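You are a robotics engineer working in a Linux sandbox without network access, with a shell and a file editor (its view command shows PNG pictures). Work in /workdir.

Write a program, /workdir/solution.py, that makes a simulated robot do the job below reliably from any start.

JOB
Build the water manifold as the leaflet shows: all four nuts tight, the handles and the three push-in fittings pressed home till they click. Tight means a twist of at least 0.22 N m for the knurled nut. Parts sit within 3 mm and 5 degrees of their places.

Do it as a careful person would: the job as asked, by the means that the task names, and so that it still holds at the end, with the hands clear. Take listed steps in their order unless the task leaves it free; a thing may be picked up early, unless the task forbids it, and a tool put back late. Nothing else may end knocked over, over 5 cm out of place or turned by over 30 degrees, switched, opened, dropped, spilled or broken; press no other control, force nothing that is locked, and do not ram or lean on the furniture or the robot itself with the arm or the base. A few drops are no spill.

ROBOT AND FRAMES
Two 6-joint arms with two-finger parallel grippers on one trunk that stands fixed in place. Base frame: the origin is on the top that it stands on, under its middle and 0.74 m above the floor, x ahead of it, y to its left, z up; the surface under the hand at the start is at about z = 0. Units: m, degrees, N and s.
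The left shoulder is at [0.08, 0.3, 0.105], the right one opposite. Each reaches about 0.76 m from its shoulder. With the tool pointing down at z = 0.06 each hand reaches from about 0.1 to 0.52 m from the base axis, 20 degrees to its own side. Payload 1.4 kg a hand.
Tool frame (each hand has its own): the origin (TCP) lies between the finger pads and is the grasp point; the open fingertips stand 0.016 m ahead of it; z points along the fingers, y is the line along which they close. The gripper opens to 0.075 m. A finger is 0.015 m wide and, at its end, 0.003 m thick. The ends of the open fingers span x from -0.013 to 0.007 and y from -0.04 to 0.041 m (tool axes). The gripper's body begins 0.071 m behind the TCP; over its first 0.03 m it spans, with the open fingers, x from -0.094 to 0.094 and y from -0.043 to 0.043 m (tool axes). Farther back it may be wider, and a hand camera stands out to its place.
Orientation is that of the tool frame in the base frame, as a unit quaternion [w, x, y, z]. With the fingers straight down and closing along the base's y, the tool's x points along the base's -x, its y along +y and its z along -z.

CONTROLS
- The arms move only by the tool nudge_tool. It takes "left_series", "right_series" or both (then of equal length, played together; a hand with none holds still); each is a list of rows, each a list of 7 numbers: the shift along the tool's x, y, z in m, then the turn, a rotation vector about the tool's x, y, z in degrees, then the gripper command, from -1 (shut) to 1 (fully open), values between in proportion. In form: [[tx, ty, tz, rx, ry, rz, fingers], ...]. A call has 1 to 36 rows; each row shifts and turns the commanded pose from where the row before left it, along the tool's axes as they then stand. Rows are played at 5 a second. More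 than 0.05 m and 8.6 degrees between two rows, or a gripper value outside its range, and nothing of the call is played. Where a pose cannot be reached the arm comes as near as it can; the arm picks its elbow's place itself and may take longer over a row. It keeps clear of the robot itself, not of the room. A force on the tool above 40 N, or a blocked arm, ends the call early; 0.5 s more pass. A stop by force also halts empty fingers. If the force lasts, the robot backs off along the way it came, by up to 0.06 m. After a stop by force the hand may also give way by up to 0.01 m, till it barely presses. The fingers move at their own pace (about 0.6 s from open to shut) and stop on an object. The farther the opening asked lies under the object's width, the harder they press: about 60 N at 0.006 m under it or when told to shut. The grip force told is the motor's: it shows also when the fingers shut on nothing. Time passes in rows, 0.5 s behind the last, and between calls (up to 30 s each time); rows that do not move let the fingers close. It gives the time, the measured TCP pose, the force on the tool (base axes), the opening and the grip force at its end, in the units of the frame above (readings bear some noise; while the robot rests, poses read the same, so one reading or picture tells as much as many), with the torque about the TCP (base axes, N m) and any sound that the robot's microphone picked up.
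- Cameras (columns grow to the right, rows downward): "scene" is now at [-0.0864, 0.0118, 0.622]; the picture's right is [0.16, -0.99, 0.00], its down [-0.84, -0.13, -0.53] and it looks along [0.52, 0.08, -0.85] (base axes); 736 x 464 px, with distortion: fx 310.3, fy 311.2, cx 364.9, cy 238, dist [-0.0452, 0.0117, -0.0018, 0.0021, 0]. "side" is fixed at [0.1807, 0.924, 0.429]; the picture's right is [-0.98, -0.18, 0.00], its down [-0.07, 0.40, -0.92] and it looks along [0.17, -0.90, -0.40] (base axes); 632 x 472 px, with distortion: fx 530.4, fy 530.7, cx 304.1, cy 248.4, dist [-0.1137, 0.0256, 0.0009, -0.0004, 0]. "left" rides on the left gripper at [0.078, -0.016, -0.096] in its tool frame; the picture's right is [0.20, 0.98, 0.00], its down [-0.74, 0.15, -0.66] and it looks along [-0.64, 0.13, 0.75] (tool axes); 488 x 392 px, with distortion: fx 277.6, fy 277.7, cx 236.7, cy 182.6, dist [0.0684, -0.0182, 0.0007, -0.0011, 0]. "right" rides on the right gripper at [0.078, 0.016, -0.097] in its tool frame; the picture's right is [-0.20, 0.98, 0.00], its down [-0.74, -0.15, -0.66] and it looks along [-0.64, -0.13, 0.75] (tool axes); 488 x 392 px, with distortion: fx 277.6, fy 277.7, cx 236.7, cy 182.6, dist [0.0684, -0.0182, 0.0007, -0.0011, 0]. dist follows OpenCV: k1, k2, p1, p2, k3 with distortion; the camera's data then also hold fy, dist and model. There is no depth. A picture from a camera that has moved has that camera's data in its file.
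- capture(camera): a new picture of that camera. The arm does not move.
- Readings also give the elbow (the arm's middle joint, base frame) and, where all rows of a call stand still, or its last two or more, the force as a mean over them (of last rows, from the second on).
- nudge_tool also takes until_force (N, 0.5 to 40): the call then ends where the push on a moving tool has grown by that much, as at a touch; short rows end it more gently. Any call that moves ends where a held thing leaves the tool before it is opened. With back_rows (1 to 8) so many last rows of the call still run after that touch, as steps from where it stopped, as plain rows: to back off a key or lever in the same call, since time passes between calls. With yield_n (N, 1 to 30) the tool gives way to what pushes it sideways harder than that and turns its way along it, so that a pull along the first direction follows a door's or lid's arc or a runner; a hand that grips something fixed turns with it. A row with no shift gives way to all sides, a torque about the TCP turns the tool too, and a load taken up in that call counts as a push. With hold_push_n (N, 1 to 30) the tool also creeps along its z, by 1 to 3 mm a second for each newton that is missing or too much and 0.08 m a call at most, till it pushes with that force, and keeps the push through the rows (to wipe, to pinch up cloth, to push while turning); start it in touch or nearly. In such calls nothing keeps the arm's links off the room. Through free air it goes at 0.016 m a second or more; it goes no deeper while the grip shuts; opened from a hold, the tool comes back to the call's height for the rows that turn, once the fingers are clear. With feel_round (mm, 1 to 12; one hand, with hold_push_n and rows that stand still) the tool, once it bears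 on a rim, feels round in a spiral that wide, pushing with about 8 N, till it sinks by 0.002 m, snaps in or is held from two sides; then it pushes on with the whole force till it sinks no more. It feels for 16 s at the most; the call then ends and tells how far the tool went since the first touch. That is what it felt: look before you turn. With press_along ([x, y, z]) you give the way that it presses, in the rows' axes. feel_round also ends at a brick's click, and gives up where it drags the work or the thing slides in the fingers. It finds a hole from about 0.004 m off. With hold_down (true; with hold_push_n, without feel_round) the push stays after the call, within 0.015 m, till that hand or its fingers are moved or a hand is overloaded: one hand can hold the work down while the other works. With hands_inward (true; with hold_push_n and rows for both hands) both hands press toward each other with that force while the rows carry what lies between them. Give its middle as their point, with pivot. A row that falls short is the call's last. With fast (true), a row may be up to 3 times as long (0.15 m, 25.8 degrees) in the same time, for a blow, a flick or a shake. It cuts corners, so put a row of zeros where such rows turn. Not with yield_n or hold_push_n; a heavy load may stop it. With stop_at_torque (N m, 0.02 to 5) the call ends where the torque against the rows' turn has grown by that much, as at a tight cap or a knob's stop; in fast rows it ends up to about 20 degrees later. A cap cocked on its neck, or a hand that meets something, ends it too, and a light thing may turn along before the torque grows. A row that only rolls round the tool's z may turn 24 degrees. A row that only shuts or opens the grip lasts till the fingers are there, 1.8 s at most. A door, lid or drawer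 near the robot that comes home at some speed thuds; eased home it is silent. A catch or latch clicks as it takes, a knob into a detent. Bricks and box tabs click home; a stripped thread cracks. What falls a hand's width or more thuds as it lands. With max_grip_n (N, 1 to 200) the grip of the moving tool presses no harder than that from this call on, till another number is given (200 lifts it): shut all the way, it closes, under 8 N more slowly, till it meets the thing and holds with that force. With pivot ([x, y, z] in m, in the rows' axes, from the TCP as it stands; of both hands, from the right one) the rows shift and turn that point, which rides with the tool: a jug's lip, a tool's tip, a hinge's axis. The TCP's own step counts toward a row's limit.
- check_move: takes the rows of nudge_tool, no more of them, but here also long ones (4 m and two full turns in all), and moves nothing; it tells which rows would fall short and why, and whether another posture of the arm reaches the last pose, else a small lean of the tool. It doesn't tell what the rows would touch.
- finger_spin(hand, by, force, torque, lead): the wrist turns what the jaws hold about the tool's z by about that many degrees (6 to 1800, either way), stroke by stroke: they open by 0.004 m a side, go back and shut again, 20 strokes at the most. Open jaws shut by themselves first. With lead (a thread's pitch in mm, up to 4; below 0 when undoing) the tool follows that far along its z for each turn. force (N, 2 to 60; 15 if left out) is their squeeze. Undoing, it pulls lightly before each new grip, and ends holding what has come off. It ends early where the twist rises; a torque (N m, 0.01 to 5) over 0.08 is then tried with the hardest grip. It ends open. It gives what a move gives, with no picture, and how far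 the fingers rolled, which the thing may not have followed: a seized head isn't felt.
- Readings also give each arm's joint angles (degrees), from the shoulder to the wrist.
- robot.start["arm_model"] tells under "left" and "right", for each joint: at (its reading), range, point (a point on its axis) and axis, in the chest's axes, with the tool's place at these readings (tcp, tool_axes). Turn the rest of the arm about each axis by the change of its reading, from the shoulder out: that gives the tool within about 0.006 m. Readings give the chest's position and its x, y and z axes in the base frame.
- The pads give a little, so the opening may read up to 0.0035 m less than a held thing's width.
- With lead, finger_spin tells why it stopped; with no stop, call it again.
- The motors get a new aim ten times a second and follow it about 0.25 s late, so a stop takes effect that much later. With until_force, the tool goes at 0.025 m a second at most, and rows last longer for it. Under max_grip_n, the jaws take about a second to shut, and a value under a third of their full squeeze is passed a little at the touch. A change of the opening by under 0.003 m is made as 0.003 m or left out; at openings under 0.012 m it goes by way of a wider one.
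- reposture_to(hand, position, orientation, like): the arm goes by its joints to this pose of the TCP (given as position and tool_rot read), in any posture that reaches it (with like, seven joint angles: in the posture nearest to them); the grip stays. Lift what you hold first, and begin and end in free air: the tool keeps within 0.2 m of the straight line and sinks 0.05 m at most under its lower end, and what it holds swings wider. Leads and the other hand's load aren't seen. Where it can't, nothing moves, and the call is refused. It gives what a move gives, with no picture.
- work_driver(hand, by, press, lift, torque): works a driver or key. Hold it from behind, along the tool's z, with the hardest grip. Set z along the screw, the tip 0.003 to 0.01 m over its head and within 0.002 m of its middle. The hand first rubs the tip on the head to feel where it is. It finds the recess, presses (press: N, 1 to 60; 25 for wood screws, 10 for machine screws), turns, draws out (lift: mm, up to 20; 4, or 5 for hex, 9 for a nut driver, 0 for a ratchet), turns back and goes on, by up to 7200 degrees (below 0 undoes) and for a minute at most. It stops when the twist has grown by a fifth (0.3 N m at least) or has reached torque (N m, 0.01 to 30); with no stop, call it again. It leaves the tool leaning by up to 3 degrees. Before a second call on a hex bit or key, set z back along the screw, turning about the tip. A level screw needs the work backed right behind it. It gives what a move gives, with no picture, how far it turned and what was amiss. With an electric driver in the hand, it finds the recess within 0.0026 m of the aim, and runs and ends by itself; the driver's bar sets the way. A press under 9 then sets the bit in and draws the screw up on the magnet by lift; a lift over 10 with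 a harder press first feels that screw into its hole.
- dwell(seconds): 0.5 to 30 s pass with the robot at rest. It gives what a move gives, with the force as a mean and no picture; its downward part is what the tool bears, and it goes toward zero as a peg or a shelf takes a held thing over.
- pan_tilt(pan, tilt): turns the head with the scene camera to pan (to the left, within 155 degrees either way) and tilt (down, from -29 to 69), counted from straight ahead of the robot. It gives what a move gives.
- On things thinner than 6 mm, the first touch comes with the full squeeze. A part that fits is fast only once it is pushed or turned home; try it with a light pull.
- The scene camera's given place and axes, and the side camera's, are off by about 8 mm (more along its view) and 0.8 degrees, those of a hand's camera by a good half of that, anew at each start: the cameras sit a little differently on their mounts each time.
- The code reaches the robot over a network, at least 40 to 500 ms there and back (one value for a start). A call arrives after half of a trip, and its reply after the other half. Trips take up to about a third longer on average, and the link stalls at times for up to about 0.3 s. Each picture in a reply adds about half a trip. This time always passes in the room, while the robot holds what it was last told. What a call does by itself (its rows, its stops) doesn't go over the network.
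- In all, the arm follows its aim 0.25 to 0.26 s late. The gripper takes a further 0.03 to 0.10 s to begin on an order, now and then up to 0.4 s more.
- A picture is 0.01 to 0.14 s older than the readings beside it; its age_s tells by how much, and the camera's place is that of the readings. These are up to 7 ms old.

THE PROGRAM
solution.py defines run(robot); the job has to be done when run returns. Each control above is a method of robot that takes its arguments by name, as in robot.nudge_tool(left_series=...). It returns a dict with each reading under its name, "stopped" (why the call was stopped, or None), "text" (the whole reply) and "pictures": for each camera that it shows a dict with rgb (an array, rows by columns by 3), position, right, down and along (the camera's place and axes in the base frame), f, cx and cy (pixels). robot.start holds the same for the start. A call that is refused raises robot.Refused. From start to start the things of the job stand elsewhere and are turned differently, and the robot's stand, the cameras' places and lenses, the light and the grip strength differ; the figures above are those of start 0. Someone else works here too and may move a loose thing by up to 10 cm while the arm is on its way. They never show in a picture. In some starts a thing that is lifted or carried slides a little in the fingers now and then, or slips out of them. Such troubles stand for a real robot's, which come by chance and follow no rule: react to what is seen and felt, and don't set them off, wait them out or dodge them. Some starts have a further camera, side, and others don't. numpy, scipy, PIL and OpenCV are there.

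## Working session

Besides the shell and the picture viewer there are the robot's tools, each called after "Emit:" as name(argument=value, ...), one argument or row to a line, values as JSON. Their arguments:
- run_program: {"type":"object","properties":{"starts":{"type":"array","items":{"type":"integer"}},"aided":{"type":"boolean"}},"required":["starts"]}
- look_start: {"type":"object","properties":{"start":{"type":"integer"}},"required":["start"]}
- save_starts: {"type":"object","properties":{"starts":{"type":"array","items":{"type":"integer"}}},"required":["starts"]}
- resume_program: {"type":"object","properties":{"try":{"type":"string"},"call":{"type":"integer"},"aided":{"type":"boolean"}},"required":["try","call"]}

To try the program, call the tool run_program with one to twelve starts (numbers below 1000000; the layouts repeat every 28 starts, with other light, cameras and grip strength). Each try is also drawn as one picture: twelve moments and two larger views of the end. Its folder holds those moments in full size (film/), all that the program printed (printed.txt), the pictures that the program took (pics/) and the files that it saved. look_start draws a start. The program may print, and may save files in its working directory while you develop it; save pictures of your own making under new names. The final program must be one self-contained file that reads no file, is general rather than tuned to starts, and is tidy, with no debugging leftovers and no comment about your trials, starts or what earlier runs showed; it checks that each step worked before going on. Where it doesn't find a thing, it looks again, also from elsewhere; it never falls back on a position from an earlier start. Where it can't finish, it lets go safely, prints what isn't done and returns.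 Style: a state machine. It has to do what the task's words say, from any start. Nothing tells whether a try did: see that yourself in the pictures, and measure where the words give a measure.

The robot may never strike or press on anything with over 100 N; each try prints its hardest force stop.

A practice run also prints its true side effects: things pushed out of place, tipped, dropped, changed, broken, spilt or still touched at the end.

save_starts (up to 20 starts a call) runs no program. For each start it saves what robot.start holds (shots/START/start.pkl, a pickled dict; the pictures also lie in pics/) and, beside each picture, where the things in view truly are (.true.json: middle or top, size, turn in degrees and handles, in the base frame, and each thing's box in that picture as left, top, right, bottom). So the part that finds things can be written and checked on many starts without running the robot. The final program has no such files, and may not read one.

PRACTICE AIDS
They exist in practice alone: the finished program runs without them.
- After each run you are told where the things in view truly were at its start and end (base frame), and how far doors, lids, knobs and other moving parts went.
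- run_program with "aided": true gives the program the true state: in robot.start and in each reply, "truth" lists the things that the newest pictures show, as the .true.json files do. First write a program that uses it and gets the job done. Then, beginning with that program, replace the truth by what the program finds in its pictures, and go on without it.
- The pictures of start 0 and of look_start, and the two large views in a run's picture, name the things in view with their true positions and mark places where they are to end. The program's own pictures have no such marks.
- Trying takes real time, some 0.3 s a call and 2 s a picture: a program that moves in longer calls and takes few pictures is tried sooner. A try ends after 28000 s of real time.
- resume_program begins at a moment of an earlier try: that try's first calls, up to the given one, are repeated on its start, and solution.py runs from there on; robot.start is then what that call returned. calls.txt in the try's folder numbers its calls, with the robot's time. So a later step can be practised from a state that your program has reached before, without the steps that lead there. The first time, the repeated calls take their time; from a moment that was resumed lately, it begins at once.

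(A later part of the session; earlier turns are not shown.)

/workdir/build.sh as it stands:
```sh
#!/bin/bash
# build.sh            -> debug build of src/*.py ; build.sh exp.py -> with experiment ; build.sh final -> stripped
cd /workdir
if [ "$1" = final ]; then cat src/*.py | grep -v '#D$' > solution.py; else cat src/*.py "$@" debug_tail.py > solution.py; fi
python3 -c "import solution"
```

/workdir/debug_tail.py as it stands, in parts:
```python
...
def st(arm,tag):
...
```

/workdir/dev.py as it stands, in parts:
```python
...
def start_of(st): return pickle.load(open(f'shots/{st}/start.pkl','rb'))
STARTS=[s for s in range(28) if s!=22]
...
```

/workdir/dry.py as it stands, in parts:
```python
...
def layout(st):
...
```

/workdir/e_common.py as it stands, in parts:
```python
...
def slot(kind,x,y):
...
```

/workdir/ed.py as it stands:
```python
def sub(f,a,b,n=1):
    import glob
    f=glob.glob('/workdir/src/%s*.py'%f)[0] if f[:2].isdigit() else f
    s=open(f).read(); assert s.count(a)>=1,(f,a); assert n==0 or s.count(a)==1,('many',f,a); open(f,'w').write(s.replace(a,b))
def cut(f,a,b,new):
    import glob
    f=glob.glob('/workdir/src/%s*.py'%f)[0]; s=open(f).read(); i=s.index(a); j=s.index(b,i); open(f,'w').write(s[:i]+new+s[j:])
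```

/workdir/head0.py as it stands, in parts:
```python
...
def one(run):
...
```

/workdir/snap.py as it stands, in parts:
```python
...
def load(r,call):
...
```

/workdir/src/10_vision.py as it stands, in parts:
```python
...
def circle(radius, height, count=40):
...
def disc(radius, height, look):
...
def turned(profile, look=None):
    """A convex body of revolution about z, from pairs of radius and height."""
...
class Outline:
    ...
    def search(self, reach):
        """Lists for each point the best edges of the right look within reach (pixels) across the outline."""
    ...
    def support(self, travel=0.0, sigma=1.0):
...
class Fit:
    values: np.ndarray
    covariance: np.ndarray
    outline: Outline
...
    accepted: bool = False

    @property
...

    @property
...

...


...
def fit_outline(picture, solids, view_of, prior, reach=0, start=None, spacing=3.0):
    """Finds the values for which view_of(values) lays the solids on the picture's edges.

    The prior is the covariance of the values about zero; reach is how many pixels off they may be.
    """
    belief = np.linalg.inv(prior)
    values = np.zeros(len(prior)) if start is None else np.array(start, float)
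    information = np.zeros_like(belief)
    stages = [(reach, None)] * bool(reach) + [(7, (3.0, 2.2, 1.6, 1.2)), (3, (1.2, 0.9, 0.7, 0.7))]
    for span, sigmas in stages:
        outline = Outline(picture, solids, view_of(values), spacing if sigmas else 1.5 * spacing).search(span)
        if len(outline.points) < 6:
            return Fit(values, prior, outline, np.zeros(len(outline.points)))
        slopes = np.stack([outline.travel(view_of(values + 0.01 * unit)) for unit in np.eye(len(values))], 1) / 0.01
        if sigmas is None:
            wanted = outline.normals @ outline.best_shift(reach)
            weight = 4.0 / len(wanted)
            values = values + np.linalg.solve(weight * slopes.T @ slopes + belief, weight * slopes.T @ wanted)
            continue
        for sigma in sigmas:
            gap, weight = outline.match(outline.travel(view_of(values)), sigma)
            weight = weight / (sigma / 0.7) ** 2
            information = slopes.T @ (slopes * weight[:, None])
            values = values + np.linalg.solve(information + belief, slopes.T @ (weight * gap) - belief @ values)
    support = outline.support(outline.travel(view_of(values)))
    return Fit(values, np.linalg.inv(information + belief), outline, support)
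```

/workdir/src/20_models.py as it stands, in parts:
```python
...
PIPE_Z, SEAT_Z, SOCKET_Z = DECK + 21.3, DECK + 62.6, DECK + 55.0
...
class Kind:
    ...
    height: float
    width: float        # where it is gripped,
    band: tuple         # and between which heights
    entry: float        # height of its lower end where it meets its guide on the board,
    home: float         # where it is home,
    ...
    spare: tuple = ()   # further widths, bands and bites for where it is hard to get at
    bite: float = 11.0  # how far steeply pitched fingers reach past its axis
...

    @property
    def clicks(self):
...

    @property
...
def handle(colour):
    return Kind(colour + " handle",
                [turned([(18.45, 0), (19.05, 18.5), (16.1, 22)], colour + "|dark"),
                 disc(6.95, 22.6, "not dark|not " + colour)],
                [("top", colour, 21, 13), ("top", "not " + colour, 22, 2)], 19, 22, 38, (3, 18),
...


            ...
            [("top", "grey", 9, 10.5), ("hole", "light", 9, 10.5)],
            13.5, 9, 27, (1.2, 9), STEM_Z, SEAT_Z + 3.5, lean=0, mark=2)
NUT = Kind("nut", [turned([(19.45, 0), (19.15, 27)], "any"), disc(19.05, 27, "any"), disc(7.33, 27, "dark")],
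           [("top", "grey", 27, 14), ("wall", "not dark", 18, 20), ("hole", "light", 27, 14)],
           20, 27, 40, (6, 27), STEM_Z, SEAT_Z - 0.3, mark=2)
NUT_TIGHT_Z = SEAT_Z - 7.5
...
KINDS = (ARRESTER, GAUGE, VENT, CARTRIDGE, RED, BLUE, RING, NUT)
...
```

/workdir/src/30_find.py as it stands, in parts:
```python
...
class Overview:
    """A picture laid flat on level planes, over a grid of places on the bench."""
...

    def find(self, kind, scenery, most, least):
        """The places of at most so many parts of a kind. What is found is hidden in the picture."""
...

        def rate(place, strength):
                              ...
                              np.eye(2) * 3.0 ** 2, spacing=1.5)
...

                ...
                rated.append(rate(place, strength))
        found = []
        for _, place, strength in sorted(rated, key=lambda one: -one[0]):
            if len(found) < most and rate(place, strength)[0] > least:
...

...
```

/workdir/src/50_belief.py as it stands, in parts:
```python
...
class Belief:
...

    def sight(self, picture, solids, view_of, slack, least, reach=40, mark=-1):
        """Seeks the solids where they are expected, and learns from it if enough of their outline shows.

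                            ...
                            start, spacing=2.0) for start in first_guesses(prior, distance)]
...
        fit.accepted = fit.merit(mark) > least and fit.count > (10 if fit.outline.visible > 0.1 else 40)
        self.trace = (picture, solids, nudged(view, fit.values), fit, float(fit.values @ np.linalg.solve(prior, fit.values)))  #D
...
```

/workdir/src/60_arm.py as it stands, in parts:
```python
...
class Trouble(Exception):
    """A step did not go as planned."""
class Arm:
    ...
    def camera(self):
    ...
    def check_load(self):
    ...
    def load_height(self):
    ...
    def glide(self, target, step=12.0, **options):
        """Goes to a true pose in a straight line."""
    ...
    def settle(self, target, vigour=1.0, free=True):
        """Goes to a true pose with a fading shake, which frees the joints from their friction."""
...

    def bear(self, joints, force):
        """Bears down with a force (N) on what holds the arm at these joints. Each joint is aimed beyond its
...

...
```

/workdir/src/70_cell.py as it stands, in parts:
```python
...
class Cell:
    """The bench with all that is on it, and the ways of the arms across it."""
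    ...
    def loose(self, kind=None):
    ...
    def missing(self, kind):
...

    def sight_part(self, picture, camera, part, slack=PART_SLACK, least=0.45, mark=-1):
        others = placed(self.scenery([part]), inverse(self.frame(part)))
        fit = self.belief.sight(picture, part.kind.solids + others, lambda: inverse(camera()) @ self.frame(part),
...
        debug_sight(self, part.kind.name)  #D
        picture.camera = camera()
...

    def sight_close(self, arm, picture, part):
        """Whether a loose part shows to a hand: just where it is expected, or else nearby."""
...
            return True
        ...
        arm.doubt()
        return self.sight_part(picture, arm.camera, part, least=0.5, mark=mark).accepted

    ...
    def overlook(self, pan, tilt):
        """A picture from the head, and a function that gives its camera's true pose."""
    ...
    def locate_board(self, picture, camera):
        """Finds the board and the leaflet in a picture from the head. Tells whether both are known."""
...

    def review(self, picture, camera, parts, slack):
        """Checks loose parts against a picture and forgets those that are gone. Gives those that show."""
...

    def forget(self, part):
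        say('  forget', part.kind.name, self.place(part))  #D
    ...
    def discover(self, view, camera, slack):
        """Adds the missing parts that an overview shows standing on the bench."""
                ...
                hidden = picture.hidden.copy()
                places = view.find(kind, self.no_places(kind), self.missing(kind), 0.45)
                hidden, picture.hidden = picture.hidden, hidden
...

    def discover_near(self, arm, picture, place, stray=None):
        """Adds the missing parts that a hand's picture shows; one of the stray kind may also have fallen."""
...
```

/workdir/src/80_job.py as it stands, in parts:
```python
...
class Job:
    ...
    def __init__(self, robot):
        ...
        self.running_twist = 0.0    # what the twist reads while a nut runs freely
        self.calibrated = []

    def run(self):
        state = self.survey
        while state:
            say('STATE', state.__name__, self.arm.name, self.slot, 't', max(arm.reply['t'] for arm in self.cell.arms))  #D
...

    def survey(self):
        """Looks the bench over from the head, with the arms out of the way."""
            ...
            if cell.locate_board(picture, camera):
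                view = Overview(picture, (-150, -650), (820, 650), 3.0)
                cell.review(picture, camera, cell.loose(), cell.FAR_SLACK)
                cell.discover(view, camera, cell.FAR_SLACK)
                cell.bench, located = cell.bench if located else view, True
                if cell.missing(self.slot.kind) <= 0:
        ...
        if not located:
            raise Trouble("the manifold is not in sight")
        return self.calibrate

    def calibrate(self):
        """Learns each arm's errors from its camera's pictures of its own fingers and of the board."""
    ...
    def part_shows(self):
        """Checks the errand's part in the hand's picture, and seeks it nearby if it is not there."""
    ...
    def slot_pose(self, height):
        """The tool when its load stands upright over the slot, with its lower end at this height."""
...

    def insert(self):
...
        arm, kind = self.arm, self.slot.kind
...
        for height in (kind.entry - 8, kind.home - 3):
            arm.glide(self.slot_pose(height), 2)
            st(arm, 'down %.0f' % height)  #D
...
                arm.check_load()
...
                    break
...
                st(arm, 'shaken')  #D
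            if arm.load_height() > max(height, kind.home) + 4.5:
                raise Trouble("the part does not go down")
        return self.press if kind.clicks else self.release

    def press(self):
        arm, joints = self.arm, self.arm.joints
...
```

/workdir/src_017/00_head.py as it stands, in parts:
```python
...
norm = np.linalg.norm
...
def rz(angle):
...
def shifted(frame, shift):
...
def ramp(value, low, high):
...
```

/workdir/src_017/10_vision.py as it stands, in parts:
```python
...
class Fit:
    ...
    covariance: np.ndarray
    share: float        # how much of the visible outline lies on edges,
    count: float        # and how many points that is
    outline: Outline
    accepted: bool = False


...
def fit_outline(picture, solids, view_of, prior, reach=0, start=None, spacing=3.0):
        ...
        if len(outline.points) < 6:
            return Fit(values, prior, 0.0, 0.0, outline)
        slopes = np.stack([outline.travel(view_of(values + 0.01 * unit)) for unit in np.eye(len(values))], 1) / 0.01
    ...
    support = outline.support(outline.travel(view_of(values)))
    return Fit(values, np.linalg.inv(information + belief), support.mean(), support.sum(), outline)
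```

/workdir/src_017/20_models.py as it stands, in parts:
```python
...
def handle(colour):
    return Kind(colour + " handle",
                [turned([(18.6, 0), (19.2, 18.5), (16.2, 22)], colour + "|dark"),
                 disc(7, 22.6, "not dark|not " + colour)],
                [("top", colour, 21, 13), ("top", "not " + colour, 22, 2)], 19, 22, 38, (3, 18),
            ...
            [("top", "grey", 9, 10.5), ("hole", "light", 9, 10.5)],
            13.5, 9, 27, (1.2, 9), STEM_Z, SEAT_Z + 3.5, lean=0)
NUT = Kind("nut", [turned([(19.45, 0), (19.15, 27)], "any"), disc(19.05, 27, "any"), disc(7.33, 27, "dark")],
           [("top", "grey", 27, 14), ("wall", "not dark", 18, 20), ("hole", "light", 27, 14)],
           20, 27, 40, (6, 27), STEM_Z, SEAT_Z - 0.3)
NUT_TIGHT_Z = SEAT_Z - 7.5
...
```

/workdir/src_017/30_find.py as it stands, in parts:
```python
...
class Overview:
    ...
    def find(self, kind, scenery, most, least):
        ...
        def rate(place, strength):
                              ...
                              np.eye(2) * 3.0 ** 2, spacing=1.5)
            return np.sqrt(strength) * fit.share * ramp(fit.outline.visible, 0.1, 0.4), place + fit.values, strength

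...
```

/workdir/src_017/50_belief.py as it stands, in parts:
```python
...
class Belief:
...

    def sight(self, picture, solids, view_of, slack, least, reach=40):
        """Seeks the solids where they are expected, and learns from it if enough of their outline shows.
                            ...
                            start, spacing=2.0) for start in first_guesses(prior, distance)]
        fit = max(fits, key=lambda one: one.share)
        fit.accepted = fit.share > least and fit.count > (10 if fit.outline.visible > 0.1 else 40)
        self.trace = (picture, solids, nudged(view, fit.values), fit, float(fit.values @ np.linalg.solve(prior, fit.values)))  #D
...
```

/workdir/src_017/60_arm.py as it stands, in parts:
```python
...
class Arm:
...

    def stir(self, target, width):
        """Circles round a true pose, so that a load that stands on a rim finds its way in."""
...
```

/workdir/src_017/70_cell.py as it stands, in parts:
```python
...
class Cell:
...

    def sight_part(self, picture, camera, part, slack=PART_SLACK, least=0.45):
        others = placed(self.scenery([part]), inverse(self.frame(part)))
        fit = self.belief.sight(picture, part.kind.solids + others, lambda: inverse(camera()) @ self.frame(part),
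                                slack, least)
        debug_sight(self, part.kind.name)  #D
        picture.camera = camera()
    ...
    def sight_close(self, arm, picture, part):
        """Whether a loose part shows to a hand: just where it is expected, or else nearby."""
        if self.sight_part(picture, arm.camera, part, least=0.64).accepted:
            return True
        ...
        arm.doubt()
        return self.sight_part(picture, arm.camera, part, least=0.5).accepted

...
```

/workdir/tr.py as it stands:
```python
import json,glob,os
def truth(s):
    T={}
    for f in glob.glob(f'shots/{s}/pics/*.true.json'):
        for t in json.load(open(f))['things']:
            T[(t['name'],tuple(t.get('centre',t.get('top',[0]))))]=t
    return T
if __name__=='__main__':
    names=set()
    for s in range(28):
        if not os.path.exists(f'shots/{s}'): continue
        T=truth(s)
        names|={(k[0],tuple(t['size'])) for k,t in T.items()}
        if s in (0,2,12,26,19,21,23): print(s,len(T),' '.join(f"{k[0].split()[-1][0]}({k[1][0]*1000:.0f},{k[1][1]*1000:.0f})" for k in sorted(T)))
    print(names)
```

```bash
cd /workdir
cat > t.py <<'E'
from ed import *
sub('20','turned([(18.6, 0), (19.2, 18.5), (16.2, 22)]','turned([(18.45, 0), (19.05, 18.5), (16.1, 22)]')
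sub('20','disc(7, 22.6,','disc(6.95, 22.6,')
cut('60','    def stir(self','    def bear(self','')
cut('80','    def insert(self):','    def press(self):','''    def insert(self):
        """Lowers the part into its guide and on to its seat. Where it sticks, it is shaken and tried all round."""
        arm, kind = self.arm, self.slot.kind
        shifts = np.r_[np.zeros((1, 3)), circle(2.0, 0, 6), circle(3.5, 0, 8)] @ rz(self.yaw).T
        for height in (kind.entry - 8, kind.home - 3):
            arm.glide(self.slot_pose(height), 2)
            st(arm, 'down %.0f' % height)  #D
            for shift in shifts:
                arm.check_load()
                if arm.load_height() < max(height, kind.home) + 3.5 + 0.5 * shift.any():
                    break
                arm.settle(shifted(self.slot_pose(height), shift), 0.6, free=False)
                st(arm, 'shaken')  #D
            if arm.load_height() > max(height, kind.home) + 4.5:
                raise Trouble("the part does not go down")
        return self.press if kind.clicks else self.release

''')
# the hole must show
sub('10','''    share: float        # how much of the visible outline lies on edges,
    count: float        # and how many points that is
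    outline: Outline
    accepted: bool = False
''','''    outline: Outline
    support: np.ndarray     # for each point of the outline, how well it lies on an edge
    accepted: bool = False

    @property
    def count(self):
        return self.support.sum()

    @property
    def share(self):
        return self.count / max(len(self.support), 1)

    def merit(self, mark):
        """The share of the outline that shows, weighed by how well a telling one of the solids does."""
        marked = self.support[self.outline.owners == mark]
        return self.share * (0.2 + marked.mean() if len(marked) > 5 else 1)
''')
sub('10','Fit(values, prior, 0.0, 0.0, outline)','Fit(values, prior, outline, np.zeros(len(outline.points)))')
sub('10','belief), support.mean(), support.sum(), outline)','belief), outline, support)')
sub('20','''    bite: float = 11.0  # how far steeply pitched fingers reach past its axis
''','''    bite: float = 11.0  # how far steeply pitched fingers reach past its axis
    mark: int = -1      # which of its solids, if any, tells it from other things of its size
''')
sub('20','STEM_Z, SEAT_Z + 3.5, lean=0)','STEM_Z, SEAT_Z + 3.5, lean=0, mark=2)')
sub('20','STEM_Z, SEAT_Z - 0.3)','STEM_Z, SEAT_Z - 0.3, mark=2)')
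sub('50','slack, least, reach=40):','slack, least, reach=40, mark=-1):')
sub('50','''        fit = max(fits, key=lambda one: one.share)
        fit.accepted = fit.share > least and''','''        fit = max(fits, key=lambda one: one.merit(mark))
        fit.accepted = fit.merit(mark) > least and''')
sub('70','''part, slack=PART_SLACK, least=0.45):''','''part, slack=PART_SLACK, least=0.45, mark=-1):''')
sub('70','''                                slack, least)
''','''                                slack, least, mark=mark)
''')
sub('70','''        if self.sight_part(picture, arm.camera, part, least=0.64).accepted:''','''        mark = -1 if part.fallen else part.kind.mark
        if self.sight_part(picture, arm.camera, part, least=0.64, mark=mark).accepted:''')
sub('70','part, least=0.5).accepted','part, least=0.5, mark=mark).accepted')
sub('30','''            return np.sqrt(strength) * fit.share * ramp(fit.outline.visible, 0.1, 0.4), place + fit.values, strength''',
'''            merit = fit.merit(kind.mark) * ramp(fit.outline.visible, 0.1, 0.4)
            return np.sqrt(strength) * merit, place + fit.values, strength''')
E
python3 t.py; grep -n "Fit(" dry.py snap.py debug_tail.py; time python3 head0.py | tail -4 | cut -c1-400
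```

```text
ring 184 true low [0.96, 0.99, 0.99, 1.0, 1.02, 1.02, 1.02, 1.02, 1.03, 1.03, 1.03, 1.03] med 1.11
    false 89 [('011_3', 0.58, [229, 314]), ('017_1010', 0.58, [6, -315]), ('014_54', 0.55, [-96, -260]), ('017_1003', 0.55, [218, 454]), ('014_40', 0.54, [-22, -243]), ('017_1010', 0.53, [-35, -239]), ('011_26', 0.52, [-106, -327]), ('014_11', 0.52, [188, 271]), ('016_54', 0.52, [-97, -260])]
nut 181 true low [0.64, 0.68, 0.72, 0.73, 0.74, 0.75, 0.75, 0.76, 0.78, 0.78, 0.79, 0.8] med 1.02
    false 45 [('017_1007', 0.51, [76, -513]), ('011_8', 0.48, [67, -512]), ('014_47', 0.47, [67, -516]), ('011_7', 0.45, [4, -419]), ('014_47', 0.44, [-158, -221]), ('011_7', 0.43, [-5, -436]), ('017_1010', 0.41, [92, -497]), ('011_12', 0.39, [75, -438]), ('011_3', 0.39, [-203, -221])]
real	1m50.297s
user	3m24.159s
sys	0m2.572s
```

```bash
cd /workdir; cat > t.py <<'E'
from ed import *
sub('30','def find(self, kind, scenery, most, least):','def find(self, kind, scenery, most):')
sub('30','''        found = []
        for _, place, strength in sorted''','''        found, least = [], 0.45 if kind.mark < 0 else 0.57
        for _, place, strength in sorted''')
sub('70','self.missing(kind), 0.45)','self.missing(kind))')
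sub('70','''    def discover_near(self''','''    def discover_far(self, picture, camera):
        """Adds the missing parts that a picture from the head shows, and gives its overview."""
        picture.camera = camera()
        view = Overview(picture, (-150, -650), (820, 650), 3.0)
        self.discover(view, camera, self.FAR_SLACK)
        return view

    def discover_near(self''')
cut('70','    def review(self','    def forget(self','''    def review(self, picture, camera):
        """Checks the loose parts against a picture from the head and forgets those that are gone."""
        for part in self.loose():
            fit = self.sight_part(picture, camera, part, self.FAR_SLACK)
            if not fit.accepted and fit.outline.visible > 0.55:
                self.forget(part)

''')
sub('80','''                view = Overview(picture, (-150, -650), (820, 650), 3.0)
                cell.review(picture, camera, cell.loose(), cell.FAR_SLACK)
                cell.discover(view, camera, cell.FAR_SLACK)
''','''                cell.review(picture, camera)
                view = cell.discover_far(picture, camera)
''')
sub('80','''            raise Trouble("the manifold is not in sight")
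''','''            raise Trouble("the manifold is not in sight")
        if self.glances:
            cell.discover_far(*self.glances.pop())
''')
sub('80','''    def survey(self):''','''    def glance(self):
        """Keeps a picture of the places that the arms will hide once they are parked."""
        self.glances.append(self.cell.overlook(0, 60))
        return self.survey

    def survey(self):''')
sub('80','''        self.calibrated = []
''','''        self.glances, self.calibrated = [], []
''')
sub('80','''        state = self.survey
        while state:''','''        state = self.glance
        while state:''')
E
python3 t.py; grep -n "review(\|\.find(" src/*.py dry.py; ./build.sh; cat snap.py; sed -n 1,70p dry.py | cut -c1-160 | grep -n "survey\|sight\|overlook"
```

```text
src/70_cell.py:219:    def review(self, picture, camera):
src/70_cell.py:256:                places = view.find(kind, self.no_places(kind), self.missing(kind))
src/80_job.py:52:                cell.review(picture, camera)
"""snap.py NNN_st call...: replays the run's own solution.py and pickles the Job just before these calls.
   from snap import load; job,pic=load('014_15',98)  gives the Job under the present solution.py (+ that call's picture)"""
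import os
os.environ['OMP_NUM_THREADS']=os.environ['OPENBLAS_NUM_THREADS']='1'
import sys,pickle,fake,gc
def rdir(r): return '/workdir/runs/'+(r if 'start' in r else r.replace('_','_start',1))
def load(r,call):
    import solution as S
    rob=fake.Replay(rdir(r)); rob.i=call-1
    class U(pickle.Unpickler):
        def persistent_load(s,i): return rob if i=='robot' else None if i=='none' else {k.name:k for k in S.KINDS}[i]
    j=U(open(f'/workdir/snaps/{r}_{call}.pkl','rb')).load(); new=S.Job(rob)
    for a,b in [(j,new),(j.cell,new.cell),(j.planner,new.planner),*zip(j.cell.arms,new.cell.arms)]:
        for k,v in vars(b).items(): vars(a).setdefault(k,v)
    S.say=lambda *a:print('   ',*[('%.2f'%x if isinstance(x,float) else x) for x in a])
    return j
if __name__=='__main__':
    r=sys.argv[1]; calls=set(map(int,sys.argv[2:])); sys.path.insert(0,rdir(r)); import solution as S
    rob=fake.Replay(rdir(r),max(calls)); os.chdir('/tmp')
    class P(pickle.Pickler):
        def persistent_id(s,o):
            if isinstance(o,(W,fake.Replay)): return 'robot'
            if isinstance(o,S.Kind): return o.name
    class W:
        start,Refused=rob.start,rob.Refused
        def __getattr__(s,n):
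            if rob.i+1 in calls: job.cell.belief.trace=None; job.cell.bench.layers={}; P(open(f'/workdir/snaps/{r}_{rob.i+1}.pkl','wb')).dump(job)
            return getattr(rob,n)
    S.say=S.tru=S.st=S.debug_sight=lambda *a,**k:0; S.print=S.say
    job=S.Job(W())
    try: job.run()
    except fake.Done as e: print(r,e)
33:        c=S.Cell(R(st)); pic,cam=c.overlook(0,0); c.locate_board(pic,cam); c.discover(S.Overview(pic,(-150,-650),(820,650),3.),cam,c.FAR_SLACK)
54:    for n in('sight_part','sight_board','sight_fingers','sight_load'): setattr(c,n,lambda *a,**k:OK)
55:    c.sight_fitted=lambda pic,p,**k:np.array([0,0,-4*(p.kind is S.NUT and p.home[2,3]>74),0,0,0.]); c.locate_board=lambda *a:True; c.discover=lambda *a,**k:None
56:    def survey():
59:    j.survey=survey
```

```bash
cd /workdir; cat > t.py <<'E'
import pickle,numpy as np
R=pickle.load(open('close0.pkl','rb'))
for n in('nut','ring'): print(n,sorted((round(r[2]*(.2+r[3][-1]),2),r[1]) for r in R if r[0]==n and len(r[3])==3)[:9])
E
python3 t.py; python3 snap.py 017_1007 259; cat > t2.py <<'E'
import snap,solution as S
j=snap.load('017_1007',259); print('shows:',j.part_shows(),[p.kind.name for p in j.cell.loose(S.NUT)])
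E
python3 t2.py | cut -c1-150; sed -i 's/^    j.survey=survey/    j.survey=j.glance=survey/' dry.py; python3 dry.py 3 27 2>&1 | cut -c1-200
cat > t.py <<'E'
from dev import *
import types,multiprocessing as mp
def one(st):
    s=start_of(st); r=types.SimpleNamespace(start=s,pan_tilt=lambda **k:0,capture=lambda **k:s)
    c=Cell(r); pic,cam=c.overlook(0,0); c.locate_board(pic,cam); c.discover_far(pic,cam)
    b,l,P=pickle.load(open(f'shots/{st}/layout.pkl','rb'))
    bad=[(p.kind.name,c.place(p).round().tolist()) for p in c.parts if not any(n==p.kind.name and norm(x[:2]-c.place(p)[:2])<35 for n,x in P)]
    return st,[k.name for k in KINDS if c.missing(k)],bad
print([r for r in mp.Pool(2).map(one,STARTS) if r[1] or r[2]])
E
python3 t.py
```

```text
nut [(0.2, '017_1007 259'), (0.23, '017_1007 262'), (0.25, '017_1007 414'), (0.63, '016_24 391'), (0.63, '016_35 358'), (0.65, '017_1004 316'), (0.66, '017_1009 307'), (0.67, '014_35 406'), (0.73, '016_35 361')]
ring [(0.57, '016_24 235'), (0.57, '017_1008 177'), (0.61, '016_24 261'), (0.63, '017_1008 124'), (0.64, '014_54 213'), (0.65, '017_1009 203'), (0.66, '016_24 181'), (0.67, '014_14 257'), (0.67, '016_10 178')]
017_1007 end of log
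      see nut NO 0.43 n107 vis1.00 m8 [-6.1 -0.7 -1.5 -1.4 -0.7 -0.8]
      see nut NO 0.44 n105 vis1.00 m3 [-6.2 -0.7  5.2  0.5 -0.6 -0.3]
      forget nut [ 282.1 -564.2    0. ]
shows: False ['nut', 'nut', 'nut']
3: t1526 n441 p136 cpu33 lack[] l10 r10 l15 r10 l10 r10 r10 r10 l15 r10 r10 l20 r10 r10 l15 l20 l30 r15 r15 right0110-110
19 of 19 parts are fitted and seen to be home; 19 have clicked; the nuts took 0.50, 0.50, 0.50, 0.50 N m.
27: t1529 n438 p136 cpu35 lack[] l10 r10 r10 l15 r10 l10 r10 r10 r10 l15 l10 r10 r10 r10 l10 l20 l10 r10 r10 right0110-110 left0110-110
19 of 19 parts are fitted and seen to be home; 19 have clicked; the nuts took 0.50, 0.50, 0.50, 0.50 N m.
[(0, ['cartridge', 'blue handle', 'nut'], []), (1, ['cartridge'], []), (2, ['nut'], [('nut', [615.0, -398.0, 0.0])]), (3, ['blue handle'], []), (5, ['red handle'], []), (6, ['nut'], []), (7, ['nut'], []), (8, ['blue handle', 'nut'], []), (10, ['blue handle', 'nut'], []), (11, ['blue handle', 'nut'], [('nut', [603.0, 456.0, 0.0])]), (12, ['cartridge', 'nut'], []), (13, ['red handle', 'blue handle'], [('nut', [600.0, -396.0, 0.0])]), (14, ['red handle'], []), (15, ['blue handle'], []), (16, ['blue handle', 'nut'], []), (17, ['blue handle', 'nut'], []), (18, ['red handle', 'blue handle'], []), (19, ['red handle', 'blue handle', 'nut'], []), (20, ['blue handle'], []), (21, ['cartridge', 'blue handle'], []), (23, ['nut'], []), (24, ['red handle', 'blue handle'], []), (25, ['red handle', 'blue handle'], []), (26, ['cartridge', 'red handle', 'nut'], []), (27, ['cartridge', 'blue handle', 'nut'], [])]
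```

```bash
cd /workdir; ./build.sh; rm -rf src_018; cp -r src src_018
```

```text
(no output)
```

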